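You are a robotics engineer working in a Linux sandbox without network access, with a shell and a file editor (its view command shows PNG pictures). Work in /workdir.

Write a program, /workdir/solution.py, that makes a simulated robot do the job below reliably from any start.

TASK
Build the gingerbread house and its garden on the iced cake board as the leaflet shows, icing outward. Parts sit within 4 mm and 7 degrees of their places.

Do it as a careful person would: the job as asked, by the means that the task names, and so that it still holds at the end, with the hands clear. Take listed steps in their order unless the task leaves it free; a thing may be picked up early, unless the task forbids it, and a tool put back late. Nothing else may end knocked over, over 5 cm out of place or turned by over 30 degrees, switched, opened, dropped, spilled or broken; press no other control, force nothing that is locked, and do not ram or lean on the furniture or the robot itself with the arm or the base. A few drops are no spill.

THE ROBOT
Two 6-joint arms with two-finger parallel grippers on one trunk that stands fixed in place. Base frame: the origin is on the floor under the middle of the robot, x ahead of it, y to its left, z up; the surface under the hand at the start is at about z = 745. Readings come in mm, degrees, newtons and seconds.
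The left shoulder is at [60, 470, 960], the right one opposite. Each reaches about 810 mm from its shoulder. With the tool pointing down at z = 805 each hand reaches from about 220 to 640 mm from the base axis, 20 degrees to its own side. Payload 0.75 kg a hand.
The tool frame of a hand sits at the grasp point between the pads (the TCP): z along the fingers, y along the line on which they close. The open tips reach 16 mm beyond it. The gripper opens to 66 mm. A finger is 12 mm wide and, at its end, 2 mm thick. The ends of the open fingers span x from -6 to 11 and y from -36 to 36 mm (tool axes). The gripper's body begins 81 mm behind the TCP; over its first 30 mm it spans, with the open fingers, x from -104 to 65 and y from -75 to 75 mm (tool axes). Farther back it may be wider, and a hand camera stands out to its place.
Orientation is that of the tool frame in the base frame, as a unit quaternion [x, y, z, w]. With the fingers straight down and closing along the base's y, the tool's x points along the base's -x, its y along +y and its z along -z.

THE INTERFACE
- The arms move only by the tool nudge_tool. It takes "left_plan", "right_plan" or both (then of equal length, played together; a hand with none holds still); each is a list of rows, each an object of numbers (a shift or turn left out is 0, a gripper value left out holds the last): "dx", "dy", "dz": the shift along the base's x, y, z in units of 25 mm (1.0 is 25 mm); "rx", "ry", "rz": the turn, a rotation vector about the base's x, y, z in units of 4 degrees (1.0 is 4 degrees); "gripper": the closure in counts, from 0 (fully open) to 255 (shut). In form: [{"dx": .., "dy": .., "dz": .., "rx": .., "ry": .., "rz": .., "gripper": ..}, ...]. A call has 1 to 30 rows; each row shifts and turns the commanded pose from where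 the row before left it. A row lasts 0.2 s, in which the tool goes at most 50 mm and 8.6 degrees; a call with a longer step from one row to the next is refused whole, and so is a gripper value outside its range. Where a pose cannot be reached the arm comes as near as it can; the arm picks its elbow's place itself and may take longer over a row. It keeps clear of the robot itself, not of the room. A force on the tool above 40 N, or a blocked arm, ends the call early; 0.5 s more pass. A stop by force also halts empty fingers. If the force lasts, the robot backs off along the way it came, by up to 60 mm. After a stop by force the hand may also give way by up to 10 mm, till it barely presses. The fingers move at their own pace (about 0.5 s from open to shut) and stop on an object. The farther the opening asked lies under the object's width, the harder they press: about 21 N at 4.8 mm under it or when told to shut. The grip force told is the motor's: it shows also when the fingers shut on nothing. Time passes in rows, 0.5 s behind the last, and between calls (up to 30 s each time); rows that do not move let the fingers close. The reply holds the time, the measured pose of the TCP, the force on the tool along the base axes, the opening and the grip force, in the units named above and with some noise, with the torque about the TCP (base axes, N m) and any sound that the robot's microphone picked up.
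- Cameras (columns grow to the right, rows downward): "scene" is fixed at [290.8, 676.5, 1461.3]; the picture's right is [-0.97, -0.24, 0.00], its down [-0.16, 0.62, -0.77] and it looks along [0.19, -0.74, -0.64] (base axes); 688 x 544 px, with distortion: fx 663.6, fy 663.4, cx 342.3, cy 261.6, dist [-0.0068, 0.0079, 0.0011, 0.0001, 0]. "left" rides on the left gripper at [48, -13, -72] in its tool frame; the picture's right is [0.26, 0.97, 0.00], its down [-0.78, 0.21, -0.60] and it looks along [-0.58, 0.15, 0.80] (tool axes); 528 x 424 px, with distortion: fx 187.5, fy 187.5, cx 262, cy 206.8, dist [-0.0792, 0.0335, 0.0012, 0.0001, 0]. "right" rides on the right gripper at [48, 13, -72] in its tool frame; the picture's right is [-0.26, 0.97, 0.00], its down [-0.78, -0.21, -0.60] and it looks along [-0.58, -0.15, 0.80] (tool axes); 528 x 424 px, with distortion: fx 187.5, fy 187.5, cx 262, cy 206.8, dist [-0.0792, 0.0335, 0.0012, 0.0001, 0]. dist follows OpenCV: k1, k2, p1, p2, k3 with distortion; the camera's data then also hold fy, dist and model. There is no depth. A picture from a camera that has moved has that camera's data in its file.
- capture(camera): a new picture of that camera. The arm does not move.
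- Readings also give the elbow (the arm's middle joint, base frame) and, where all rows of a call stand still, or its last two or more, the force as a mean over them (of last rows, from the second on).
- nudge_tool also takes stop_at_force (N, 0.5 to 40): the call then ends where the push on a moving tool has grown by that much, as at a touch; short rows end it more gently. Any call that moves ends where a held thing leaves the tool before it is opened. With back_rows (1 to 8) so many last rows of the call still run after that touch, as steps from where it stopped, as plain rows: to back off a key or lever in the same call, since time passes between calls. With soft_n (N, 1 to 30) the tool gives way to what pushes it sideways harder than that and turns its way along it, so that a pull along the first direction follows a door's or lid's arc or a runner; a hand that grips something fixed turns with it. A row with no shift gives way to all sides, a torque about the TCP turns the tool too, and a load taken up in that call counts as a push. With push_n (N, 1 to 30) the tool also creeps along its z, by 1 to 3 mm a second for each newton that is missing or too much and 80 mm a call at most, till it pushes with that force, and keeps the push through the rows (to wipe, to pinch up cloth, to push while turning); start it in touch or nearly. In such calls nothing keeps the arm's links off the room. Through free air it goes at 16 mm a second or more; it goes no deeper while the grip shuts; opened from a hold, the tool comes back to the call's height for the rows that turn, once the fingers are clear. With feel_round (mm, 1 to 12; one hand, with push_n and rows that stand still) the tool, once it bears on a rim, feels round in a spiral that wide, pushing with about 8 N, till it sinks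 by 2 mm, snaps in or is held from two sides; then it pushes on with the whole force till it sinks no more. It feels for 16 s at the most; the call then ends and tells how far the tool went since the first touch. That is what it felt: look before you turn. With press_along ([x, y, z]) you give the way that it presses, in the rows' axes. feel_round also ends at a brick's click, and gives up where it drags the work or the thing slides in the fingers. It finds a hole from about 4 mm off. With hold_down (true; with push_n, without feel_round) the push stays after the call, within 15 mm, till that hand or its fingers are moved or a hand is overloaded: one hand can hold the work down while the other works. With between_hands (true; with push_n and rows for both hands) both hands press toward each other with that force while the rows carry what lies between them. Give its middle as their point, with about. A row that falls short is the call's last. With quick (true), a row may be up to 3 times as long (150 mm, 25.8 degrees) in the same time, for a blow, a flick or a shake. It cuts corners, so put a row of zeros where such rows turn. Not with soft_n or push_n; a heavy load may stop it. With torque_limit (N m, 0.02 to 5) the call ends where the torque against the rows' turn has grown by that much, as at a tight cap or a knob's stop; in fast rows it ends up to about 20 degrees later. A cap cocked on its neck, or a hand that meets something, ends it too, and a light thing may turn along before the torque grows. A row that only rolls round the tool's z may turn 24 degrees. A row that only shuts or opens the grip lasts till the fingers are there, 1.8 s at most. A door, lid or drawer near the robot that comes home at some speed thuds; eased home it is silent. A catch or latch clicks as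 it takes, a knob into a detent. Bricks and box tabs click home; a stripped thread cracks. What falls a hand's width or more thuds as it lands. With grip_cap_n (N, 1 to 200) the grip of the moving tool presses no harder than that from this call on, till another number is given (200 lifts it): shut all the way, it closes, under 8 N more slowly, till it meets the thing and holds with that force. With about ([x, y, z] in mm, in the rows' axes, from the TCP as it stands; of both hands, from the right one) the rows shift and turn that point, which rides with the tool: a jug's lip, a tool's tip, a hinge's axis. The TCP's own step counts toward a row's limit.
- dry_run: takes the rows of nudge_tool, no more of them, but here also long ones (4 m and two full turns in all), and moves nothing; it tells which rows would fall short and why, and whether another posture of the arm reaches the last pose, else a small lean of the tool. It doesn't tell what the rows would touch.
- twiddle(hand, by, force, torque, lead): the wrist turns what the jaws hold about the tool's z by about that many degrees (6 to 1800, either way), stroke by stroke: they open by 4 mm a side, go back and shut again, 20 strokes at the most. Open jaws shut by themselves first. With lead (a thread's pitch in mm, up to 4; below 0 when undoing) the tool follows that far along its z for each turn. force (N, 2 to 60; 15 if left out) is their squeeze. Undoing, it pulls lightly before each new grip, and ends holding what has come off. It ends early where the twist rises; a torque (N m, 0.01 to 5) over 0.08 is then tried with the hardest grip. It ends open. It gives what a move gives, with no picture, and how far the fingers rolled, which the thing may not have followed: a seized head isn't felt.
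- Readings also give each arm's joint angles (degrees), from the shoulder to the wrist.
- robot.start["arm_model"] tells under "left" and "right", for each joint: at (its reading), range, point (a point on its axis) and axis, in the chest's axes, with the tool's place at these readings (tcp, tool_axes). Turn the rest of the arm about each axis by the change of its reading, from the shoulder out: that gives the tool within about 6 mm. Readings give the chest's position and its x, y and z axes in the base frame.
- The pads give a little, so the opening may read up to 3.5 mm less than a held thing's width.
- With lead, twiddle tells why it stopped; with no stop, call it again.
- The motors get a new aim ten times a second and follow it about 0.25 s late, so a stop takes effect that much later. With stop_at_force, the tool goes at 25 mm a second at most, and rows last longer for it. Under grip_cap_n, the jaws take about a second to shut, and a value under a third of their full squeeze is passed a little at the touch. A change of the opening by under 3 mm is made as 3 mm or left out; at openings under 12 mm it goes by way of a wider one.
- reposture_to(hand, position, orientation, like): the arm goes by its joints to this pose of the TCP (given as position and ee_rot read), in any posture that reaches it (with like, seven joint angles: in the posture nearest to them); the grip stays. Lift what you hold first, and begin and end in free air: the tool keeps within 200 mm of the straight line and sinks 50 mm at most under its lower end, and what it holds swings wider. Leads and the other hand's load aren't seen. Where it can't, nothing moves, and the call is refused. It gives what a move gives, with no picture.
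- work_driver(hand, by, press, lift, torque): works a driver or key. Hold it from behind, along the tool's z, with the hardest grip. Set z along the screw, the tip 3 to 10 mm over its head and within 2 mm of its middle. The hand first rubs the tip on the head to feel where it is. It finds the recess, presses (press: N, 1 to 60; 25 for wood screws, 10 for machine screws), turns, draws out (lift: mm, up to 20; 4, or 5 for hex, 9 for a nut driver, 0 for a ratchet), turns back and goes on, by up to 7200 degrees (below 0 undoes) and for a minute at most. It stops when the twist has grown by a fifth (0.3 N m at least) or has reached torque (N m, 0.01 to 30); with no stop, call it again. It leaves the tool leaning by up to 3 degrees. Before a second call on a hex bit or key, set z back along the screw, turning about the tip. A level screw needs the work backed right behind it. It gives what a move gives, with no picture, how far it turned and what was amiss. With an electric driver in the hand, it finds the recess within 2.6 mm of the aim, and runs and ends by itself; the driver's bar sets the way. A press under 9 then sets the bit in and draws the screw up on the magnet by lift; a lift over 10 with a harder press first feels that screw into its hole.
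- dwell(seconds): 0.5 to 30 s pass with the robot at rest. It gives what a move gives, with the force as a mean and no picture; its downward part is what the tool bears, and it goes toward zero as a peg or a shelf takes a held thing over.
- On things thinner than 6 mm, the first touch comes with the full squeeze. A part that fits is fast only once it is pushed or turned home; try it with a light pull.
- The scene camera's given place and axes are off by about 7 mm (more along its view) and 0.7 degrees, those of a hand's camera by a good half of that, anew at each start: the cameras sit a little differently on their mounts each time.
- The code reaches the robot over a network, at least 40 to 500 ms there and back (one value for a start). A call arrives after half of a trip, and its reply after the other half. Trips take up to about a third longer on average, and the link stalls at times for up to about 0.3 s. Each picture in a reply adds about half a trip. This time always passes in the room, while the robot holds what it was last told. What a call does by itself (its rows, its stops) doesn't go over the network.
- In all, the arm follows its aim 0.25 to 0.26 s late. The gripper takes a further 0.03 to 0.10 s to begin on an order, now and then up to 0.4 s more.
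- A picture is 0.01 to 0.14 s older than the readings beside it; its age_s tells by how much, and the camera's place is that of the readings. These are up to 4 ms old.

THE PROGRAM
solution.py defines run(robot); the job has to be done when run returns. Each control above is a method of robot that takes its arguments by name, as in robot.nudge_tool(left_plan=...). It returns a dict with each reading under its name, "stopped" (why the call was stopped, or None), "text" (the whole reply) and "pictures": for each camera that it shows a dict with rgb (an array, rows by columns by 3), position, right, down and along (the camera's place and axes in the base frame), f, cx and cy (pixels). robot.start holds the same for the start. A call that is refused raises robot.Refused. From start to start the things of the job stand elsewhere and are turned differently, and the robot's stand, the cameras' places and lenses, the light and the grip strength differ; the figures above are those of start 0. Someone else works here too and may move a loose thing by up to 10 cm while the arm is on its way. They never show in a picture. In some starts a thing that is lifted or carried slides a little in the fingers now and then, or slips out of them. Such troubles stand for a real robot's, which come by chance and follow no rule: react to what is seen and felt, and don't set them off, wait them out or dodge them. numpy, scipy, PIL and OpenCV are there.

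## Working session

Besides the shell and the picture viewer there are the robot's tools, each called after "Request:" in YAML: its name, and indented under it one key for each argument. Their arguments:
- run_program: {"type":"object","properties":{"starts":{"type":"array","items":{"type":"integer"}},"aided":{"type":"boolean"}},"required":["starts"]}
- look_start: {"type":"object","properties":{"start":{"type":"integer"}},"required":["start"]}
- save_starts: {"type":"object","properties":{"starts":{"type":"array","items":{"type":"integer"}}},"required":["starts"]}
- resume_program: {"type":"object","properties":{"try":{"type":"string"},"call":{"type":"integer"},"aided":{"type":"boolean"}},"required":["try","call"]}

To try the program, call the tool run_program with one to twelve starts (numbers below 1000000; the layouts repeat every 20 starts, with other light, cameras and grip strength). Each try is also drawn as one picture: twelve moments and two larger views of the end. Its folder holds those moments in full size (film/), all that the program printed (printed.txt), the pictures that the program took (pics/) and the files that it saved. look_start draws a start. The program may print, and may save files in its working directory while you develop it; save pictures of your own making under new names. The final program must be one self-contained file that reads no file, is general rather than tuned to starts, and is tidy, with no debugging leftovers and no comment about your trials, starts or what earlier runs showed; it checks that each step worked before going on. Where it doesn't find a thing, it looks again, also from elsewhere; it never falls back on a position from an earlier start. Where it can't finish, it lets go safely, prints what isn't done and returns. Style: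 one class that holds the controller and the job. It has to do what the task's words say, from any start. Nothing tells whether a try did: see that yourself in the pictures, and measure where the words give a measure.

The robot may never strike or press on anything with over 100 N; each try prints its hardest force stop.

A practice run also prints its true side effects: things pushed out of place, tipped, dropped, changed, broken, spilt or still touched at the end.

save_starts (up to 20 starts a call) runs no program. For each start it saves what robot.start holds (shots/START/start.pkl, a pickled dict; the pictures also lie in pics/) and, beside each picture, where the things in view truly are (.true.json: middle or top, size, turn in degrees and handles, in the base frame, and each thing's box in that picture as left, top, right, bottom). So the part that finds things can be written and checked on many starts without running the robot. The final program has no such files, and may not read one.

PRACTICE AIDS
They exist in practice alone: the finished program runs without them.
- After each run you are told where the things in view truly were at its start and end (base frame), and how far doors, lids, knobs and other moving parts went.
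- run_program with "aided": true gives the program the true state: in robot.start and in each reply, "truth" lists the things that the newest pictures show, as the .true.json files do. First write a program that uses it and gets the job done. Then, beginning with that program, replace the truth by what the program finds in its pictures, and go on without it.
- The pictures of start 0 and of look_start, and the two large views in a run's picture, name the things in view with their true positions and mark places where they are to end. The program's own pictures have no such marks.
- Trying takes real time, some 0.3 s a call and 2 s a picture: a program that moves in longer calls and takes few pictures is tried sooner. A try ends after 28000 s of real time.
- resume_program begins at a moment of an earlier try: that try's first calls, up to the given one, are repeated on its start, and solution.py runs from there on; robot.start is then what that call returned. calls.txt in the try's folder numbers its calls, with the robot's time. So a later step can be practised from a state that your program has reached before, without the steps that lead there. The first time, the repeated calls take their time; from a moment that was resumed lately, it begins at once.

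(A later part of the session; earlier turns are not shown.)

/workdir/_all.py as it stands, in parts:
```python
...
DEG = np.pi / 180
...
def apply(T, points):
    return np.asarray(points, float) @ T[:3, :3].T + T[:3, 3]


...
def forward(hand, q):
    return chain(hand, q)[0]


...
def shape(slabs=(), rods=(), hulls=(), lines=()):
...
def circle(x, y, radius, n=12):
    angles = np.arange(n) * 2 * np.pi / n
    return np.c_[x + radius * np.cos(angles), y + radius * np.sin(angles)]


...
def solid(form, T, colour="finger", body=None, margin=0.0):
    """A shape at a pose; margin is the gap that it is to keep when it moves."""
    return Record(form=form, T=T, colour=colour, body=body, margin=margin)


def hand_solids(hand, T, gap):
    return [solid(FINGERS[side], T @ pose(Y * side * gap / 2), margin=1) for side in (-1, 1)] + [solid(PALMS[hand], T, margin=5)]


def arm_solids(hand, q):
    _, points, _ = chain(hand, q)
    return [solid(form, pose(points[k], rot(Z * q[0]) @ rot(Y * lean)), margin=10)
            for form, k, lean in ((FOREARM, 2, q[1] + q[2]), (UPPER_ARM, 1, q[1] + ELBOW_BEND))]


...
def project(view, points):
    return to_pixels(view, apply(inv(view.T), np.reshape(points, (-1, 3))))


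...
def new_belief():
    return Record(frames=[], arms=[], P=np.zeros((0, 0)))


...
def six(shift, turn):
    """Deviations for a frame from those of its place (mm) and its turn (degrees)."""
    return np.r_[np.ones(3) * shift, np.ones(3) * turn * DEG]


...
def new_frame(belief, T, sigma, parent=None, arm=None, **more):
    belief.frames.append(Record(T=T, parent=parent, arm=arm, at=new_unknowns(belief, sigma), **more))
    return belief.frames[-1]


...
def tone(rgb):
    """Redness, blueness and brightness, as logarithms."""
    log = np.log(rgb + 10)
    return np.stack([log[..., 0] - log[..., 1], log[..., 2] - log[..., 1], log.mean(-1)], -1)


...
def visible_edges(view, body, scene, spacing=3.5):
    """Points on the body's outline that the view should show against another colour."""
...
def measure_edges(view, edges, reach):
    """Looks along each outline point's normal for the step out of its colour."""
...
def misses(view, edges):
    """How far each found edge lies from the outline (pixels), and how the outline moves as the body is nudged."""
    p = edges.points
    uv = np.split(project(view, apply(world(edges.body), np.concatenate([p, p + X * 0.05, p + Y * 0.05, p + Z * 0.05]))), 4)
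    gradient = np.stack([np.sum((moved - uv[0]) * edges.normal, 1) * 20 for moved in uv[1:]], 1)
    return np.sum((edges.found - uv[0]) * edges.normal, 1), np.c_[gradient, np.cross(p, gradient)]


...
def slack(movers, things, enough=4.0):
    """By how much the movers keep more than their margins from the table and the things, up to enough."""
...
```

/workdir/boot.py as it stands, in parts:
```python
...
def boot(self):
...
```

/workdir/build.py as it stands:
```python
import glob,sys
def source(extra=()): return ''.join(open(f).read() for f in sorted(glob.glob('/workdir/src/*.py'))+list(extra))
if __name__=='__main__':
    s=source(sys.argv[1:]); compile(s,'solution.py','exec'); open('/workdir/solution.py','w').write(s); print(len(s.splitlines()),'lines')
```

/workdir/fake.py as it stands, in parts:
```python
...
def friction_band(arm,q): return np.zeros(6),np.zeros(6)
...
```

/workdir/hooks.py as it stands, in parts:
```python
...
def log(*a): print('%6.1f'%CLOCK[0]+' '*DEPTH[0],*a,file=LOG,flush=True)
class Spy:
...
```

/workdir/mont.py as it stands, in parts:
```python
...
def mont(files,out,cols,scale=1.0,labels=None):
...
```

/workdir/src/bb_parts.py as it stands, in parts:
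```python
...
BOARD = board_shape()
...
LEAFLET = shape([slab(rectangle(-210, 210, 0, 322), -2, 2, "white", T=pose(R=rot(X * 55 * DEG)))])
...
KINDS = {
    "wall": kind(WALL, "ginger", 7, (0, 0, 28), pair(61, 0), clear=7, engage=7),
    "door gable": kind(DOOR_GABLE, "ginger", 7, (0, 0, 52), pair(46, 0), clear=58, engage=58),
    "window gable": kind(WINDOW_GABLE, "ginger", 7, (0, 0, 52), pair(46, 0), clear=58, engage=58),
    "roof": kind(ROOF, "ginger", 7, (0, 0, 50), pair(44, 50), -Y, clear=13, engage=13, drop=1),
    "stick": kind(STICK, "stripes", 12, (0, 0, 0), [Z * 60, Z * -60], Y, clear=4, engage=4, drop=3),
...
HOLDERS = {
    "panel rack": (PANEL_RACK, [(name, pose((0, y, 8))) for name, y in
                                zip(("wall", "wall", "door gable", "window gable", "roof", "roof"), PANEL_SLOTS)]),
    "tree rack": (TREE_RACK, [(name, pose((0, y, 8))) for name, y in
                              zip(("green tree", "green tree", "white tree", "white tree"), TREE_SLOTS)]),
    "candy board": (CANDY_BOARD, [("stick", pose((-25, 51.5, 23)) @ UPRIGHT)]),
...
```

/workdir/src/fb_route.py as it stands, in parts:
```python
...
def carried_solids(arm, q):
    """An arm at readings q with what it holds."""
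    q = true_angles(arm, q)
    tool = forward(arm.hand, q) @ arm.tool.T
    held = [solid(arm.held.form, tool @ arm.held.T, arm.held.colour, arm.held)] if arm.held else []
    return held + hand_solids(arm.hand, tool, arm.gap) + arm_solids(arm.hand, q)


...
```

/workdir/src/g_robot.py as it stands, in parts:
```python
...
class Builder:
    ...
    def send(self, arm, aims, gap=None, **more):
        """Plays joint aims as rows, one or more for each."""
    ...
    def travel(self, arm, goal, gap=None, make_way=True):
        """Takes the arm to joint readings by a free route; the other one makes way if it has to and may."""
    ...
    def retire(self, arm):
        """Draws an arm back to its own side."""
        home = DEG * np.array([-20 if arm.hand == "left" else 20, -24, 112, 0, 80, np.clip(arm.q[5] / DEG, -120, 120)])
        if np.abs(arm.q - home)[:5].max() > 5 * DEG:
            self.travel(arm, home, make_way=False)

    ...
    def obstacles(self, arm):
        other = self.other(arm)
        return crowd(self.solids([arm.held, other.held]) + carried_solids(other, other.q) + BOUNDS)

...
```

```bash
cd /workdir && cut -c1-150 runs/007_start9/log.txt | sed 's/  */ /g' | sed -n 176,200p; echo ======; grep -vE "travel|^ *[0-9.]+ +#" runs/007_start0/log.txt | cut -c1-130 | sed 's/  */ /g' | awk '$1>88' | grep -vE "glide . [0-4]\.[0-9] miss"; echo; grep -E "glide" runs/007_start14/log.txt| sed 's/  */ /g'
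```

```text
 258.8 off place [ 0.7 0.2 76.4] [ 0.5 -0.1 -0. ] doubt 0.6
 263.2 glide l 14.4 miss [-0. 0. 2.9] 0.3deg F [-10. 12. -5.] gap 4.4
 264.8 glide l 2.9 miss [ 1.1 0.2 -0.5] 0.1deg F [-7. 7. -4.] gap 4.4
 266.4 glide l 1.2 miss [1.4 0.1 0.6] 0.2deg F [ 1. -2. 0.] gap 4.4
 268.1 glide l 1.5 miss [ 1.5 -0.2 2.8] 0.2deg F [-11. 12. -5.] gap 4.4
 268.1 V38 l window ga 75/132 0.1; board 166/185 0.3; wall 4/17! 0.2; wall 9/52! 0.3; door gabl 11/124! 0.3
 268.1 off place [-2.4 -0.4 64.9] [0.2 0.1 0.1] doubt 0.6
 268.1 V39 r board 190/204 0.1; wall 11/38! 0.1; door gabl 19/43! 0.1
 268.1 off place [-2.3 -0.4 65. ] [0.2 0. 0.1] doubt 0.5
 271.2 glide l 4.7 miss [ 0.2 1.3 -1.1] 0.5deg F [-11. 12. -4.] gap 4.4
 272.9 glide l 1.7 miss [ 0. -0.3 -2.6] 0.2deg F [ 10. -11. 3.] gap 4.4
 274.5 glide l 2.6 miss [-0.9 0.9 -3.1] 0.4deg F [ 2. -1. -2.] gap 4.4
 276.1 glide l 3.4 miss [ 0.3 -0.5 0.6] 0.2deg F [ 2. -2. -1.] gap 4.4
 281.7 glide l 61.6 miss [ 7.5 -2.6 28.6] 2.8deg F [ 9. -8. 19.] gap 4.4
 285.5 glide l 32.6 miss [ 8.9 -2.8 30.9] 3.8deg F [-1. 4. 33.] gap 4.4
 285.5 V40 l window ga 64/136! 0.0; board 179/194 0.7; wall 41/56 0.6; door gabl 82/118 6.9
 285.5 off place [-12.9 5.8 28.8] [2.5 2.7 0.3] doubt 1.4
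 285.5 V41 r board 201/205 0.2; wall 13/15 0.2; door gabl 21/38 0.2
 285.5 off place [-12.6 5.6 28.8] [2.6 2.8 0.2] doubt 1.4
 287.9 gap l 16.0 -> 15.6 grip 0.0
 291.5 glide l 61.0 miss [-0.4 2.3 -5.1] 0.4deg F [-6. 4. -1.] gap 15.6
 291.5 V42 l window ga 53/142! 0.4; board 187/207 0.5; wall 2/17! 0.5; wall 13/66! 0.5; door gabl 8/119! 0.5
 291.5 off place [-12.6 5.6 28.8] [2.6 2.8 0.2] doubt 2.6
 291.5 V43 r board 193/214 0.1; wall 5/15! 0.0; door gabl 11/35! 0.0
 291.5 off place [-12.3 5.6 28.8] [2.5 2.8 0.1] doubt 2.6
======
 88.5 glide l 51.0 miss [-0.1 -0.5 -0.7] 0.3deg F [ 1. -1. -1.] gap 16.0
 88.5 V12 l wall 83/99 1.3; board 420/479 0.3
 88.5 off place [0.1 0.6 1.4] [-0.6 -0.3 -0.1] doubt 1.8
 88.5 V13 r wall 74/83 1.5; board 309/314 0.1
 88.5 off place [-0.2 0.5 -0.1] [-0.5 -0.3 -0.1] doubt 0.7
 88.5 PLAN l@[25. 0. 36.] tilt 23 depth 25 r@[-5. 0. 32.] tilt 48 depth 40 cost 3.8
 102.0 glide l 6.1 miss [ 0.6 -0.3 -0.9] 0.1deg F [-12. 10. -2.] gap 16.0
 102.0 V14 l wall 77/83 2.4; panel rac 133/148 2.6
 108.6 glide l 40.1 miss [-1.1 0.6 2.2] 0.3deg F [-12. 10. -1.] gap 16.0
 116.1 gap l 0 -> 5.9 grip 20.3
 118.9 glide l 34.0 miss [-1. 0.9 -3.9] 0.3deg F [ 14. -10. -1.] gap 5.9
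 118.9 V15 l wall 105/130 1.0
 139.5 V16 r wall 95/104 1.9
 150.2 glide r 8.6 miss [ 2.4 -0.3 -3.5] 0.5deg F [7. 6. 2.] gap 15.2
 150.2 V17 r wall 71/74 1.1
 155.5 glide r 53.1 miss [ 0.2 -1. 0.7] 0.2deg F [-1. -0. -2.] gap 15.2
 160.0 gap r 0 -> 4.7 grip 21.5
 161.2 gap l 16.0 -> 15.6 grip 0.0
 164.1 glide l 41.0 miss [ 1.5 -0.9 1.2] 0.2deg F [13. -7. 4.] gap 15.6
 164.1 V18 r wall 110/133 3.2
 170.5 glide r 9.3 miss [-0.2 -0. 0.7] 0.2deg F [1. 1. 1.] gap 4.7
 177.8 V19 r wall 117/154 0.3; board 230/320 1.4; wall 59/72 1.3
 177.8 off place [-0.4 0. 19.6] [-0.5 -0.3 -0.2] doubt 1.0
 177.8 V20 l wall 11/36! 1.6; board 172/180 1.8; wall 64/73 1.5
 177.8 off place [-0.3 0. 19.6] [-0.5 -0.3 -0.2] doubt 1.0
 180.4 glide r 8.6 miss [ 0.4 -0.8 -1. ] 0.4deg F [-14. -8. 0.] gap 4.7
 183.6 V21 r wall 117/154 0.2; board 255/348 0.2; wall 40/52 0.1
 183.6 off place [ 0.8 -0.7 11.2] [-0.1 0.1 0.1] doubt 1.0
 183.6 V22 l wall 6/30! 0.1; board 173/179 0.1; wall 61/69 0.1
 183.6 off place [ 0.8 -0.7 11.2] [-0.1 0.1 0. ] doubt 1.0
 192.9 glide r 11.1 miss [1.5 1.1 6. ] 0.5deg F [-8. -4. 2.] gap 4.7
 194.9 glide r 9.2 miss [1.5 2.1 6.6] 0.7deg F [-17. -10. 10.] gap 4.7
 194.9 V23 r wall 117/151 0.8; board 237/358 0.3; wall 32/42 0.2
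 194.9 off place [ 2.8 -2.5 3.4] [-2.3 0.2 0.3] doubt 1.6
 194.9 V24 l wall 1/21! 0.2; board 179/182 0.2; wall 60/67 0.2
 194.9 off place [ 2.8 -2.5 3.4] [-2.3 0.2 0.3] doubt 1.6
 197.7 gap r 16.0 -> 15.6 grip 0.0
 201.1 glide r 56.0 miss [ 1.8 2.1 -0.6] 0.4deg F [14. 6. -2.] gap 15.6
 201.1 V25 r wall 68/89 1.9; board 244/309 1.2; wall 68/113 1.3
 201.1 off place [ 3.6 -2.1 2.7] [-1.1 -0.1 -0.2] doubt 2.3
 201.1 V26 l wall 3/20! 0.0; board 174/180 0.1; wall 57/69 0.1
 201.1 off place [ 3.6 -2.1 2.7] [-1.1 -0.1 -0.2] doubt 2.3
 201.1 PLAN l@[-19. 0. 79.] tilt 60 depth 30 l@[-19. 0. 79.] tilt 60 depth 30 cost 2.7
 212.8 glide l 5.4 miss [ 0.2 0.4 -2.1] 0.3deg F [ 4. 0. -4.] gap 15.6
 212.8 V27 l door gabl 81/92 1.3
 219.6 glide l 44.3 miss [-2.3 -0.3 0.3] 0.1deg F [ 1. 0. -1.] gap 15.6
 224.0 gap l 0 -> 6.2 grip 21.4
 226.8 glide l 34.0 miss [-1.9 0.2 -2.4] 0.5deg F [-1. 1. -2.] gap 6.2
 226.8 V28 l door gabl 98/131 0.5
 245.2 glide l 6.3 miss [ 0.2 -0.7 1.4] 0.3deg F [ 1. 1. -2.] gap 6.2
 251.7 V29 l door gabl 63/82 0.2; board 84/119 1.4; wall 32/84! 1.5
 251.7 off place [ 1.2 -0.5 72.8] [-0.2 -0.2 0. ] doubt 1.0
 251.7 V30 r door gabl 76/76 1.2; board 381/406 1.3; wall 41/53 1.4; wall 13/23 1.7
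 251.7 off place [ 0.1 -0.5 73.1] [-0.3 0.2 0.1] doubt 0.4
 254.4 glide l 11.2 miss [-0.5 -0.2 -1.6] 0.4deg F [-3. 8. -4.] gap 6.2
 259.1 V31 l door gabl 64/89 0.1; board 103/140 0.2; wall 1/10! 0.2; wall 34/95! 0.2
 259.1 off place [ 0.1 0.2 60.7] [ 0.1 0.1 -0. ] doubt 0.4
 259.1 V32 r door gabl 78/80 0.2; board 375/402 0.1; wall 33/43 0.1; wall 15/19 0.3
 259.1 off place [ 0. 0.3 61. ] [ 0.1 0.1 -0. ] doubt 0.3
 265.6 glide l 61.0 miss [ 0.4 -1.6 6.4] 0.7deg F [-2. 2. 0.] gap 5.9
 267.6 glide l 9.5 miss [ 0.7 -1.5 8.5] 1.2deg F [-1. -7. 10.] gap 5.9
 267.6 V33 l door gabl 17/28 0.8; board 107/121 0.4; wall 92/203! 0.3; wall 24/66! 0.4
 267.6 off place [ 3.2 -2.3 6.3] [-0.8 -0.6 0.6] doubt 1.1
 267.6 V34 r door gabl 68/82 0.6; board 355/366 0.2
 267.6 off place [ 2.5 -1.3 6.1] [-0.3 -0.3 0.5] doubt 0.7
 270.5 gap l 16.0 -> 16.0 grip 0.0
 273.5 glide l 46.0 miss [ 0.9 -2.1 3. ] 0.9deg F [ 3. -10. -2.] gap 16.0
 273.5 V35 l door gabl 24/40 1.8; board 119/153 1.3; wall 146/201 1.5; wall 19/62! 1.4
 273.5 off place [ 2.4 -1.2 6. ] [-1.8 0. 0. ] doubt 1.8
 273.5 V36 r door gabl 58/100 3.0; board 356/367 0.1
 273.5 off place [ 0.4 -1.2 6. ] [-1.5 -0.9 0.4] doubt 0.8

 39.8 glide r 49.0 miss [-0.1 0.8 2.5] 0.2deg F [-1. -1. -2.] gap 0.0
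 41.5 glide r 2.7 miss [-0.1 -0.6 -0.5] 0.2deg F [-4. -3. -2.] gap 0.0
 43.1 glide r 0.8 miss [1.4 0.6 0.1] 0.4deg F [ 2. 0. -3.] gap 0.0
 44.8 glide r 1.5 miss [ 0.7 -0. -0.1] 0.3deg F [ 2. 1. -3.] gap 0.0
 46.5 glide r 0.7 miss [-0.8 -0.3 0.4] 0.5deg F [-8. -6. -2.] gap 0.0
 49.3 glide r 20.8 miss [-2.6 0.6 -0.2] 0.6deg F [-18. -12. 7.] gap 0.0
 51.5 glide r 12.6 miss [-3.4 2.4 1.1] 0.6deg F [-16. -8. 8.] gap 0.0
 53.8 glide r 13.7 miss [-3.9 3.6 2. ] 0.5deg F [-21. -11. 7.] gap 0.0
 56.2 glide r 14.6 miss [-3.8 4.7 2.7] 0.7deg F [-21. -11. 8.] gap 0.0
 58.6 glide r 14.9 miss [-2.8 4.5 3.3] 0.6deg F [-21. -10. 8.] gap 0.0
 62.3 glide r 80.6 miss [ 2.2 -0.1 1.6] 0.5deg F [ 9. 7. -1.] gap 0.0
```

```bash
cd /workdir && grep -vE "travel|^ *[0-9.]+ +#" runs/007_start3/log.txt | cut -c1-130 | sed 's/  */ /g' | awk '$1>50' | grep -vE "glide . [0-4]\.[0-9] miss"
```

```text
 52.7 gap r 0 -> 4.4 grip 32.9
 55.6 glide r 34.0 miss [-0.7 -0.5 -0.6] 0.3deg F [ 3. 0. -2.] gap 4.2
 55.6 V5 r green tre 48/79 0.7
 62.2 glide r 11.5 miss [-0.3 0.2 0.4] 0.2deg F [-3. -2. -2.] gap 4.2
 67.4 V6 r green tre 35/80! 0.0; board 353/359 1.7
 67.4 off place [-0.1 -0.3 18.4] [-0.1 0.1 0.3] doubt 0.9
 67.4 V7 l green tre 25/37 0.6; board 387/475 1.1
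 67.4 off place [-0.1 -0.4 18.4] [0. 0.1 0.4] doubt 0.7
 70.3 glide r 8.4 miss [-1.4 -0. -1.1] 0.3deg F [ 1. 1. -2.] gap 4.2
 73.6 V8 r green tre 36/78! 0.0; board 330/341 0.2
 73.6 off place [-0.5 1.3 10.7] [0.1 0.1 0.2] doubt 0.7
 73.6 V9 l green tre 26/36 0.3; board 372/459 0.2
 73.6 off place [-0.5 1.3 10.6] [0.2 0.1 0.3] doubt 0.6
 83.5 glide r 9.2 miss [-0.3 0. -0.1] 0.1deg F [-2. -1. -3.] gap 4.2
 85.2 V10 r green tre 31/67! 0.0; board 315/328 0.2
 85.2 off place [-1. 1.4 0.2] [ 0.1 0.3 -0.2] doubt 1.3
 85.2 V11 l green tre 26/29 0.6; board 382/464 0.1
 85.2 off place [-0.8 1. 0.2] [0.3 0.4 0.3] doubt 1.1
 87.5 gap r 16.0 -> 15.1 grip 0.2
 90.5 glide r 46.0 miss [ 0.1 -0.1 -0.5] 0.2deg F [8. 3. 0.] gap 15.1
 90.5 V12 r green tre 43/56 0.9; board 343/354 0.5
 90.5 off place [-1. 0.6 0.1] [-1.4 0.6 -0.8] doubt 1.5
 90.5 V13 l green tre 31/36 0.3; board 388/472 0.1
 90.5 off place [-1. 0.6 -0.2] [-1.4 0.6 -0.5] doubt 1.0
 90.5 PLAN r@[14. 0. 28.] tilt 18 depth 30 r@[14. 0. 28.] tilt 18 depth 30 cost 2.0
 98.1 glide r 7.2 miss [-0.2 1.5 -0.2] 0.1deg F [ 1. -1. -2.] gap 15.1
 98.1 V14 r white tre 31/54 0.7; tree rack 151/155 0.9
 103.8 glide r 44.8 miss [-0.2 0.7 -1.3] 0.3deg F [ 7. 0. -2.] gap 15.1
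 110.1 gap r 0 -> 4.9 grip 33.4
 113.0 glide r 34.0 miss [-1.1 -0.1 -1.2] 0.3deg F [-9. 0. -4.] gap 4.7
 113.0 V15 r white tre 44/86 3.0
 134.6 glide r 12.1 miss [0. 0.2 0.5] 0.3deg F [-0. 1. -1.] gap 4.7
 140.7 V16 r white tre 30/91! 0.0; board 384/405 1.3; green tre 11/21 1.3
 140.7 off place [-0.5 -0. 83.3] [-0.6 0.3 -0.1] doubt 0.9
 140.7 V17 l white tre 33/59 1.1; board 257/323 1.5; green tre 26/30 1.6
 140.7 off place [-0.2 -0. 83.6] [-0.6 0.2 -0.1] doubt 0.5
 143.4 glide r 9.5 miss [-0.5 -0.8 -1.6] 0.2deg F [-0. -1. -4.] gap 4.7
 146.8 V18 r white tre 27/88! 0.0; board 384/418 0.1; green tre 9/20! 0.1
 146.8 off place [-0.3 1.2 74.1] [-0. -0. -0.] doubt 0.5
 146.8 V19 l white tre 36/63 0.3; board 258/323 0.1; green tre 24/29 0.1
 146.8 off place [-0.1 1.2 74.3] [-0. -0.1 -0. ] doubt 0.4
 157.6 glide r 73.2 miss [1.7 1.7 2.7] 0.5deg F [-5. -5. -2.] gap 4.5
 159.4 glide r 6.2 miss [2.1 1.7 4. ] 0.7deg F [ 2. 3. 12.] gap 4.5
 159.4 V20 r white tre 28/84! 0.0; board 270/332 0.7; green tre 10/58! 0.6
 159.4 off place [-3.1 -1.7 1.6] [-0.2 0.6 0. ] doubt 1.1
 159.4 V21 l white tre 8/36! 0.2; board 251/309 0.2; green tre 16/24 0.3
 159.4 off place [-3. -1.7 1.6] [-0.2 0.6 0. ] doubt 1.1
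 162.1 gap r 16.0 -> 15.6 grip 0.0
 165.1 glide r 46.0 miss [2.4 0.5 2.7] 0.8deg F [ 4. 3. -1.] gap 15.6
 165.1 V22 r white tre 33/63 1.7; board 397/433 0.3; green tre 21/44! 0.2
 165.1 off place [-4. -2.4 1.1] [-1.4 -0.4 -0.9] doubt 1.8
 165.1 V23 l white tre 4/37! 0.1; board 251/309 0.1; green tre 17/22 0.1
 165.1 off place [-4. -2.4 1.1] [-1.4 -0.4 -0.9] doubt 1.8
 165.1 PLAN r@[-0. -0. -0.] tilt 6 depth 16 r@[-0. -0. -0.] tilt 74 depth 16 cost 0.8
 168.5 gap r 31.0 -> 30.6 grip 0.1
 184.0 glide r 6.3 miss [-0.4 0.4 0.9] 0.3deg F [-3. 0. -2.] gap 30.6
 184.0 V24 r lollipop 77/77 1.4
 187.3 glide r 30.7 miss [0.4 1.3 0.2] 0.1deg F [-1. 1. -1.] gap 30.6
 190.3 gap r 0 -> 21.3 grip 33.0
 193.1 glide r 34.0 miss [-2.6 1. -1.3] 0.6deg F [-1. 1. -1.] gap 21.3
 193.1 V25 r lollipop 87/95 0.9
 210.3 glide r 7.6 miss [-0.1 -1.3 -1.2] 0.8deg F [-2. -6. -0.] gap 21.3
 216.7 V26 r lollipop 39/66 0.2; board 284/353 3.1
 216.7 off place [ 1.4 -0.9 25.7] [-0.2 -0.3 -0.1] doubt 0.7
 216.7 V27 l lollipop 17/44! 1.0; board 405/495 1.2; green tre 14/19 1.2; white tre 8/30! 1.2
 216.7 off place [ 1.4 -0.9 25.7] [-0.2 -0.3 -0.1] doubt 0.7
 219.8 glide r 9.8 miss [-0.1 0.4 -1.7] 0.3deg F [-1. -2. -4.] gap 21.3
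 224.8 V28 r lollipop 50/71 0.1; board 249/372 0.4
 224.8 off place [ 2.2 -0.9 16. ] [-0. 0.1 0.6] doubt 0.6
 224.8 V29 l lollipop 14/45! 0.2; board 404/492 0.2; green tre 16/20 0.4; white tre 10/31! 0.4
 224.8 off place [ 2.2 -0.9 16. ] [-0. 0.1 0.6] doubt 0.6
 231.7 glide r 15.2 miss [ 0. -0. 0.1] 0.3deg F [-1. -2. -3.] gap 21.3
 233.4 V30 r lollipop 49/63 0.5; board 284/503 0.1
 233.4 off place [ 0.7 -1. 0.4] [-0.2 0.3 0.2] doubt 1.3
 233.4 V31 l lollipop 14/38! 0.1; board 379/462 0.1; green tre 16/19 0.2; white tre 10/34! 0.2
 233.4 off place [ 0.7 -1. 0.4] [-0.2 0.3 0.2] doubt 1.3
 235.8 gap r 31.0 -> 31.3 grip 0.1
 238.4 glide r 32.0 miss [0.6 1.6 1.2] 0.4deg F [ 3. 2. -3.] gap 31.3
 238.4 V32 r lollipop 44/56 0.4; board 322/500 0.2; green tre 11/48! 0.3
 238.4 off place [ 0.3 -0.7 0.6] [-0. 0.2 0.2] doubt 2.4
 238.4 V33 l lollipop 25/44 1.2; board 390/461 0.1; green tre 14/18 0.1; white tre 14/33! 0.2
 238.4 off place [ 0. -1.9 0.7] [0.2 0.1 0.1] doubt 2.0
 238.4 SETBACK no grasp brings the lollipop to its place
 238.4 PLAN r@[ 0. -0. 12.] tilt 3 depth 16 r@[ 0. -0. 12.] tilt 3 depth 16 cost 0.1
 251.6 glide r 7.6 miss [-1.9 -1.8 0.1] 0.6deg F [ 2. 1. -2.] gap 31.3
 251.6 V34 r red gumdr 31/31 0.7
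 258.1 glide r 30.1 miss [-0.5 -0.6 -0.2] 0.6deg F [-4. -2. -2.] gap 31.3
 263.6 gap r 0 -> 0.0 grip 25.9
 264.9 gap r 31.0 -> 30.9 grip 0.2
 267.6 glide r 32.0 miss [-1.7 -2.1 -1. ] 0.3deg F [-1. -0. -3.] gap 30.9
 267.6 SETBACK the fingers missed the red gumdrop
 267.6 PLAN r@[-0. -0. 12.] tilt 6 depth 16 r@[-0. -0. 12.] tilt 6 depth 16 cost 0.2
 273.4 glide r 6.1 miss [ 0.9 1. -0.3] 0.4deg F [ 4. 1. -2.] gap 30.9
 273.4 V35 r yellow gu 31/32 0.8; candy boa 79/79 1.1
 278.3 glide r 29.5 miss [0.8 1.6 0. ] 0.2deg F [-1. 1. -0.] gap 30.9
 282.6 gap r 0 -> 22.1 grip 6.5
 285.5 glide r 34.0 miss [-1.7 0.9 -0.3] 0.5deg F [-2. 1. -4.] gap 22.1
 285.5 V36 r yellow gu 30/35 0.3
 296.1 glide r 9.9 miss [1. 0.9 0.8] 0.1deg F [ 7. 8. -1.] gap 22.1
 296.1 V37 r yellow gu 19/34 0.1; board 407/421 1.3; lollipop 18/34 1.3
 296.1 off place [ 1.3 -0.9 19.3] [-0.1 -0.4 0.1] doubt 0.8
 296.1 V38 l yellow gu 9/10 0.1; board 361/449 0.1; green tre 17/19 0.1; white tre 12/33! 0.1; lollipop 25/45 0.1
 296.1 off place [ 1.3 -0.9 19.4] [-0.1 -0.4 0.1] doubt 0.5
 300.2 glide r 9.5 miss [-1.5 -0.9 -0. ] 0.2deg F [ -9. -10. -2.] gap 22.1
 303.6 V39 r yellow gu 18/34 0.1; board 321/389 0.2; lollipop 18/32 0.2
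 303.6 off place [-0.6 -1.5 10.6] [-0.1 -0.2 0. ] doubt 0.5
 303.6 V40 l yellow gu 6/10 0.1; board 352/440 0.0; green tre 19/19 0.1; white tre 13/34! 0.1; lollipop 25/45 0.1
 303.6 off place [-0.6 -1.5 10.5] [-0.1 -0.1 0. ] doubt 0.4
 313.5 glide r 6.8 miss [1.3 0.4 1.8] 0.4deg F [-2. -2. 0.] gap 22.1
 313.5 V41 r yellow gu 10/33! 0.0; board 304/371 0.3; lollipop 16/30 0.3
 313.5 off place [-0. -1.7 4.2] [-0.3 -0.3 -0.1] doubt 1.1
 313.5 V42 l board 355/443 0.1; green tre 18/19 0.1; white tre 13/34! 0.1; lollipop 26/45 0.1
 313.5 off place [ 0. -1.7 4.1] [-0.4 -0.2 -0.1] doubt 1.0
 316.2 gap r 31.0 -> 30.2 grip 0.0
 318.9 glide r 32.0 miss [ 0.5 0.7 -0.1] 0.1deg F [ 5. 9. -0.] gap 30.2
 318.9 V43 r yellow gu 16/31 1.7; board 420/436 0.4; lollipop 20/34 0.4
 318.9 off place [-0.7 -0. 4. ] [-0.5 -0. -0. ] doubt 1.7
 318.9 V44 l board 353/438 0.1; green tre 15/19 0.1; white tre 11/34! 0.1; lollipop 25/45 0.1
 318.9 off place [-0.7 -0. 3.9] [-0.5 -0. -0.1] doubt 1.7
```

```bash
cd /workdir
ls runs/007_start9 | head -20; head -c 900 runs/007_start9/calls.txt; du -sh runs/007_start9; df -h . | tail -1
cat > vw.py <<'E'
"usage: vw.py run idx... -> v/o.png with belief overlays"
from dev import *
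FORMS={'board':BOARD,'leaflet':LEAFLET,**{n:f for n,(f,_) in HOLDERS.items()},**{n:k.form for n,k in KINDS.items()}}
def load(run):
    V=[]
    with open(f'/workdir/runs/{run}/views.pkl','rb') as f:
        while 1:
            try: V.append(pickle.load(f))
            except EOFError: return V
def toview(d):
    rgb=cv2.imdecode(d['jpg'],1).astype('float32'); return Record(rgb=rgb,tones=tone(cv2.GaussianBlur(rgb,(0,0),.7)),maps={},K=d['K'],dist=d['dist'],T=d['T'],cam=d['cam'])
def scene_of(d):
    b=new_belief(); B=[new_frame(b,T,six(0,0),name=n,form=FORMS[n],colour=KINDS[n].colour if n in KINDS else 'icing' if n=='board' else 'wood') for n,T in d['bodies']]
    S=[solid(x.form,x.T,x.colour,x) for x in B]
    for h,(T,gap,q) in d['arms'].items(): S+=hand_solids(h,T,gap)+arm_solids(h,q)
    return B,S
def overlay(d,focus=None,size=130,s=3):
    v=toview(d); B,S=scene_of(d); im=cv2.resize(v.rgb[...,::-1].astype('uint8'),None,fx=s,fy=s,interpolation=cv2.INTER_CUBIC)
    for b in B:
        if b.name=='leaflet': continue
        e=visible_edges(v,b,S)
        if len(e.uv)<3: continue
        measure_edges(v,e,2.5); good=(e.merit>.2)&(np.abs(misses(v,e)[0])<1.3)
        for u,g in zip(e.uv,good): cv2.circle(im,tuple(map(int,(u+.5)*s)),1,(255,255,0) if g else (255,0,255),-1)
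    if focus:
        c=[b for b in B if b.name.startswith(focus.rstrip('12'))][-1 if focus[-1]=='2' else 0]; u=project(v,apply(c.T,c.form.middle))[0]
        x,y=[int(np.clip(u[k]-size,0,v.rgb.shape[1-k]-2*size)*s) for k in(0,1)]; im=im[y:y+2*size*s,x:x+2*size*s]
    return im
if __name__=='__main__':
    ims=[]; cache={}; run=None; focus=None; size=100; cols=3
    for a in sys.argv[1:]:
        if '_start' in a: run=a; V=load(a)
        elif a[0]=='@': focus=a[1:] or None
        elif a[0]=='s': size=int(a[1:])
        elif a[0]=='c': cols=int(a[1:])
        else: im=overlay(V[int(a)],focus,size); im=cv2.resize(im,None,fx=1500/cols/im.shape[1],fy=1500/cols/im.shape[1],interpolation=cv2.INTER_AREA); cv2.putText(im,a,(5,20),0,.6,(0,255,255),2); ims.append(im)
    mont(ims,'/workdir/v/o.png',cols)
E
python vw.py 007_start9 @door s140 25 26 s70 27 007_start3 @green s110 8 @white 18 s50 19
```

```text
calls.txt
film
film.png
log.txt
pics
printed.txt
solution.py
views.pkl
1 1.8 s reposture_to
2 5.2 s nudge_tool
3 6.5 s reposture_to
4 9.4 s nudge_tool
5 15.5 s nudge_tool
6 15.6 s capture
7 21.4 s nudge_tool
8 21.4 s capture
9 27.5 s nudge_tool
10 27.6 s capture
11 32.9 s nudge_tool
12 33.0 s capture
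13 38.1 s nudge_tool
14 39.9 s nudge_tool
15 40.0 s capture
16 41.8 s nudge_tool
17 45.2 s nudge_tool
18 46.8 s nudge_tool
19 48.4 s nudge_tool
20 50.0 s nudge_tool
21 51.1 s nudge_tool
22 54.0 s nudge_tool
23 54.2 s capture
24 59.4 s nudge_tool
25 61.2 s nudge_tool
26 61.8 s capture
27 62.0 s capture
28 63.7 s nudge_tool
29 63.8 s capture
30 64.1 s capture
31 65.9 s nudge_tool
32 67.5 s nudge_tool
33 69.1 s nudge_tool
34 70.7 s nudge_tool
35 73.0 s nudge_tool
36 74.5 s nudge_tool
37 74.5 s capture
38 74.9 s capture
39 76.1 s nudge_tool
40 79.1 s nudge_tool
41 79.2 s capture
42 79.6 s capture
43 87.0 s nudge_tool
44 90.2 s nudge_tool
45 91.8 s nudge_tool
46 91.35M	runs/007_start9
/dev/vda        252G  1.9G   80G   3% /
```

View /workdir/v/o.png

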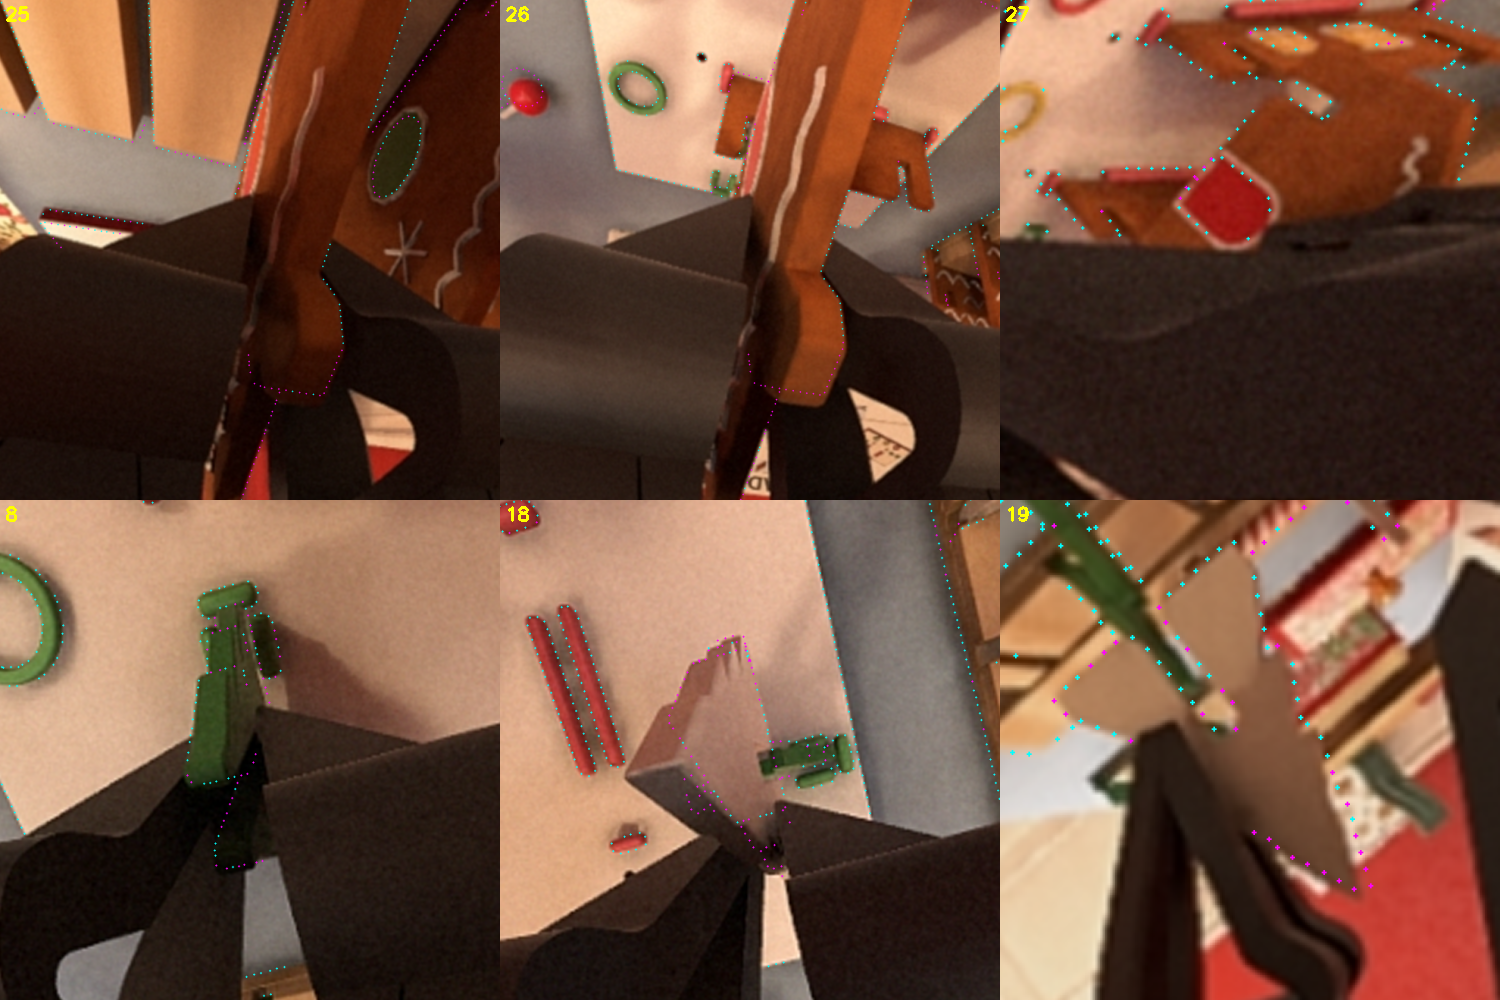

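```bash
cd /workdir && cat > exp.py <<'E'
def run(robot):
    b=Builder(Spy(robot)); s=boot(b); rng=np.random.default_rng(s); D=[]
    def snd(a,aims,tag):
        q0=a.q.copy(); b.send(a,aims); D.append((tag,a.hand,CLOCK[0],q0,np.array(aims),a.q.copy(),a.force.copy()))
    for a in b.arms.values(): b.retire(a)
    for a in b.arms.values():
        for k in range(4):
            while 1:
                q=DEG*rng.uniform([20,10,35,-40,35,-120],[55,55,110,40,100,120])*([-1,1,1,1,1,1] if a.hand=='left' else 1); T=forward(a.hand,q)
                if 900<T[2,3]<960 and T[2,2]<-.5 and slack(carried_solids(a,q),b.obstacles(a),40)>=40: break
            b.travel(a,q); a.bias*=0; a.drag*=0; D.append(('travel',a.hand,CLOCK[0],q,np.array([a.aim]),a.q.copy(),a.force.copy()))
            for j in range(8):
                d=rng.choice([-1,1],6)*DEG*rng.uniform(.5,1,6)*(.4 if j%2 else 1.5); d[1]=abs(d[1])*np.sign(q[1]-a.q[1]); m,h=friction_band(a,a.q); sg=np.sign(d); q0=a.q.copy()
                snd(a,[q0-m+h*sg*.7],'takeup')
                n=1 if j%2 else 3
                snd(a,[q0+d*(i+1)/n-m+h*sg for i in range(n)]+[q0+d-m+h*sg]*(2 if s%2 else 0),'move')
                if j%4<2: snd(a,[a.aim]*2,'still')
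                snd(a,[a.q-m],'park')
        b.retire(a)
    pickle.dump(D,open('D.pkl','wb'))
E
python build.py hooks.py boot.py exp.py; OMP_NUM_THREADS=1 python fake.py 9
```

```text
1702 lines
```

Request:
run_program:
  starts: [9,0,5]
  aided: true

```text
start 9: the program ran to its end; ended at 293 s after 240 calls; force stops 0; side effects: none; picture: runs/008_start9/film.png
truly, at the start (base frame, mm): iced cake board middle [431.0, -3.0, 756.0], turned 2.0 degrees; gingerbread wall middle [339.0, 282.0, 782.0], turned -95.0 degrees; door gable middle [443.0, 272.0, 817.0], turned -95.0 degrees; gingerbread roof panel middle [546.0, 262.0, 803.0], turned -95.0 degrees; gingerbread wall middle [391.0, 277.0, 782.0], turned -95.0 degrees; window gable middle [495.0, 267.0, 817.0], turned -95.0 degrees; gingerbread roof panel middle [598.0, 257.0, 803.0], turned -95.0 degrees; green tree cookie middle [447.0, -259.0, 788.0], turned -95.0 degrees; white tree cookie middle [547.0, -268.0, 796.0], turned -95.0 degrees; green tree cookie middle [497.0, -263.0, 788.0], turned -95.0 degrees; white tree cookie middle [597.0, -272.0, 796.0], turned -95.0 degrees; peppermint stick middle [486.0, -352.0, 768.0], turned -91.0 degrees; lollipop middle [551.0, -175.0, 753.0], turned -134.0 degrees; lollipop middle [337.0, -477.0, 753.0], turned -152.0 degrees; red gumdrop middle [409.0, -164.0, 756.0], turned 53.0 degrees; yellow gumdrop middle [300.0, -279.0, 756.0], turned -28.0 degrees
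truly, at the end (base frame, mm): iced cake board middle [431.0, -3.0, 756.0], turned 2.0 degrees; gingerbread wall middle [339.0, 282.0, 782.0], turned -95.0 degrees; door gable middle [443.0, 272.0, 817.0], turned -95.0 degrees; gingerbread roof panel middle [546.0, 262.0, 803.0], turned -95.0 degrees; gingerbread wall middle [391.0, 277.0, 782.0], turned -95.0 degrees; window gable middle [495.0, 267.0, 817.0], turned -95.0 degrees; gingerbread roof panel middle [598.0, 257.0, 803.0], turned -95.0 degrees; green tree cookie middle [447.0, -259.0, 788.0], turned -95.0 degrees; white tree cookie middle [547.0, -268.0, 796.0], turned -95.0 degrees; green tree cookie middle [497.0, -263.0, 788.0], turned -95.0 degrees; white tree cookie middle [597.0, -272.0, 796.0], turned -95.0 degrees; peppermint stick middle [486.0, -352.0, 768.0], turned -91.0 degrees; lollipop middle [551.0, -175.0, 753.0], turned -134.0 degrees; lollipop middle [337.0, -477.0, 753.0], turned -152.0 degrees; red gumdrop middle [409.0, -164.0, 756.0], turned 53.0 degrees; yellow gumdrop middle [300.0, -279.0, 756.0], turned -28.0 degrees

start 0: the program ran to its end; ended at 260 s after 240 calls; force stops 0; side effects: none; picture: runs/008_start0/film.png
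truly, at the start (base frame, mm): iced cake board middle [506.0, -51.0, 756.0], turned -4.0 degrees; gingerbread wall middle [429.0, 231.0, 782.0], turned -78.0 degrees; door gable middle [531.0, 252.0, 817.0], turned -78.0 degrees; gingerbread roof panel middle [632.0, 274.0, 803.0], turned -78.0 degrees; gingerbread wall middle [480.0, 242.0, 782.0], turned -78.0 degrees; window gable middle [582.0, 263.0, 817.0], turned -78.0 degrees; gingerbread roof panel middle [683.0, 285.0, 803.0], turned -78.0 degrees; green tree cookie middle [485.0, -318.0, 788.0], turned -80.0 degrees; white tree cookie middle [584.0, -300.0, 796.0], turned -80.0 degrees; green tree cookie middle [534.0, -309.0, 788.0], turned -80.0 degrees; white tree cookie middle [633.0, -292.0, 796.0], turned -80.0 degrees; peppermint stick middle [564.0, -395.0, 768.0], turned -90.0 degrees; lollipop middle [364.0, -512.0, 753.0], turned -170.0 degrees; lollipop middle [420.0, -574.0, 753.0], turned 172.0 degrees; red gumdrop middle [350.0, -268.0, 756.0], turned 36.0 degrees; yellow gumdrop middle [314.0, -418.0, 756.0], turned 123.0 degrees
truly, at the end (base frame, mm): iced cake board middle [506.0, -51.0, 756.0], turned -4.0 degrees; gingerbread wall middle [429.0, 231.0, 782.0], turned -78.0 degrees; door gable middle [531.0, 252.0, 817.0], turned -78.0 degrees; gingerbread roof panel middle [632.0, 274.0, 803.0], turned -78.0 degrees; gingerbread wall middle [480.0, 242.0, 782.0], turned -78.0 degrees; window gable middle [582.0, 263.0, 817.0], turned -78.0 degrees; gingerbread roof panel middle [683.0, 285.0, 803.0], turned -78.0 degrees; green tree cookie middle [485.0, -318.0, 788.0], turned -80.0 degrees; white tree cookie middle [584.0, -300.0, 796.0], turned -80.0 degrees; green tree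 cookie middle [534.0, -309.0, 788.0], turned -80.0 degrees; white tree cookie middle [633.0, -292.0, 796.0], turned -80.0 degrees; peppermint stick middle [564.0, -395.0, 768.0], turned -90.0 degrees; lollipop middle [364.0, -512.0, 753.0], turned -170.0 degrees; lollipop middle [420.0, -574.0, 753.0], turned 172.0 degrees; red gumdrop middle [350.0, -268.0, 756.0], turned 36.0 degrees; yellow gumdrop middle [314.0, -418.0, 756.0], turned 123.0 degrees

start 5: the program ran to its end; ended at 309 s after 239 calls; force stops 0; side effects: none; picture: runs/008_start5/film.png
truly, at the start (base frame, mm): iced cake board middle [452.0, 86.0, 756.0], turned -167.0 degrees; gingerbread wall middle [338.0, 312.0, 782.0], turned -84.0 degrees; door gable middle [442.0, 322.0, 817.0], turned -84.0 degrees; gingerbread roof panel middle [545.0, 332.0, 803.0], turned -84.0 degrees; gingerbread wall middle [390.0, 317.0, 782.0], turned -84.0 degrees; window gable middle [493.0, 327.0, 817.0], turned -84.0 degrees; gingerbread roof panel middle [597.0, 337.0, 803.0], turned -84.0 degrees; green tree cookie middle [448.0, -212.0, 788.0], turned -68.0 degrees; white tree cookie middle [541.0, -175.0, 796.0], turned -68.0 degrees; green tree cookie middle [495.0, -194.0, 788.0], turned -68.0 degrees; white tree cookie middle [588.0, -157.0, 796.0], turned -68.0 degrees; peppermint stick middle [457.0, -315.0, 768.0], turned -85.0 degrees; lollipop middle [724.0, -302.0, 753.0], turned -52.0 degrees; lollipop middle [300.0, -113.0, 753.0], turned 41.0 degrees; red gumdrop middle [518.0, -486.0, 756.0], turned 142.0 degrees; yellow gumdrop middle [426.0, -238.0, 756.0], turned 127.0 degrees
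truly, at the end (base frame, mm): iced cake board middle [452.0, 86.0, 756.0], turned -167.0 degrees; gingerbread wall middle [338.0, 312.0, 782.0], turned -84.0 degrees; door gable middle [442.0, 322.0, 817.0], turned -84.0 degrees; gingerbread roof panel middle [545.0, 332.0, 803.0], turned -84.0 degrees; gingerbread wall middle [390.0, 317.0, 782.0], turned -84.0 degrees; window gable middle [493.0, 327.0, 817.0], turned -84.0 degrees; gingerbread roof panel middle [597.0, 337.0, 803.0], turned -84.0 degrees; green tree cookie middle [448.0, -212.0, 788.0], turned -68.0 degrees; white tree cookie middle [541.0, -175.0, 796.0], turned -68.0 degrees; green tree cookie middle [495.0, -194.0, 788.0], turned -68.0 degrees; white tree cookie middle [588.0, -157.0, 796.0], turned -68.0 degrees; peppermint stick middle [457.0, -315.0, 768.0], turned -85.0 degrees; lollipop middle [724.0, -302.0, 753.0], turned -52.0 degrees; lollipop middle [300.0, -113.0, 753.0], turned 41.0 degrees; red gumdrop middle [518.0, -486.0, 756.0], turned 142.0 degrees; yellow gumdrop middle [426.0, -238.0, 756.0], turned 127.0 degrees
```

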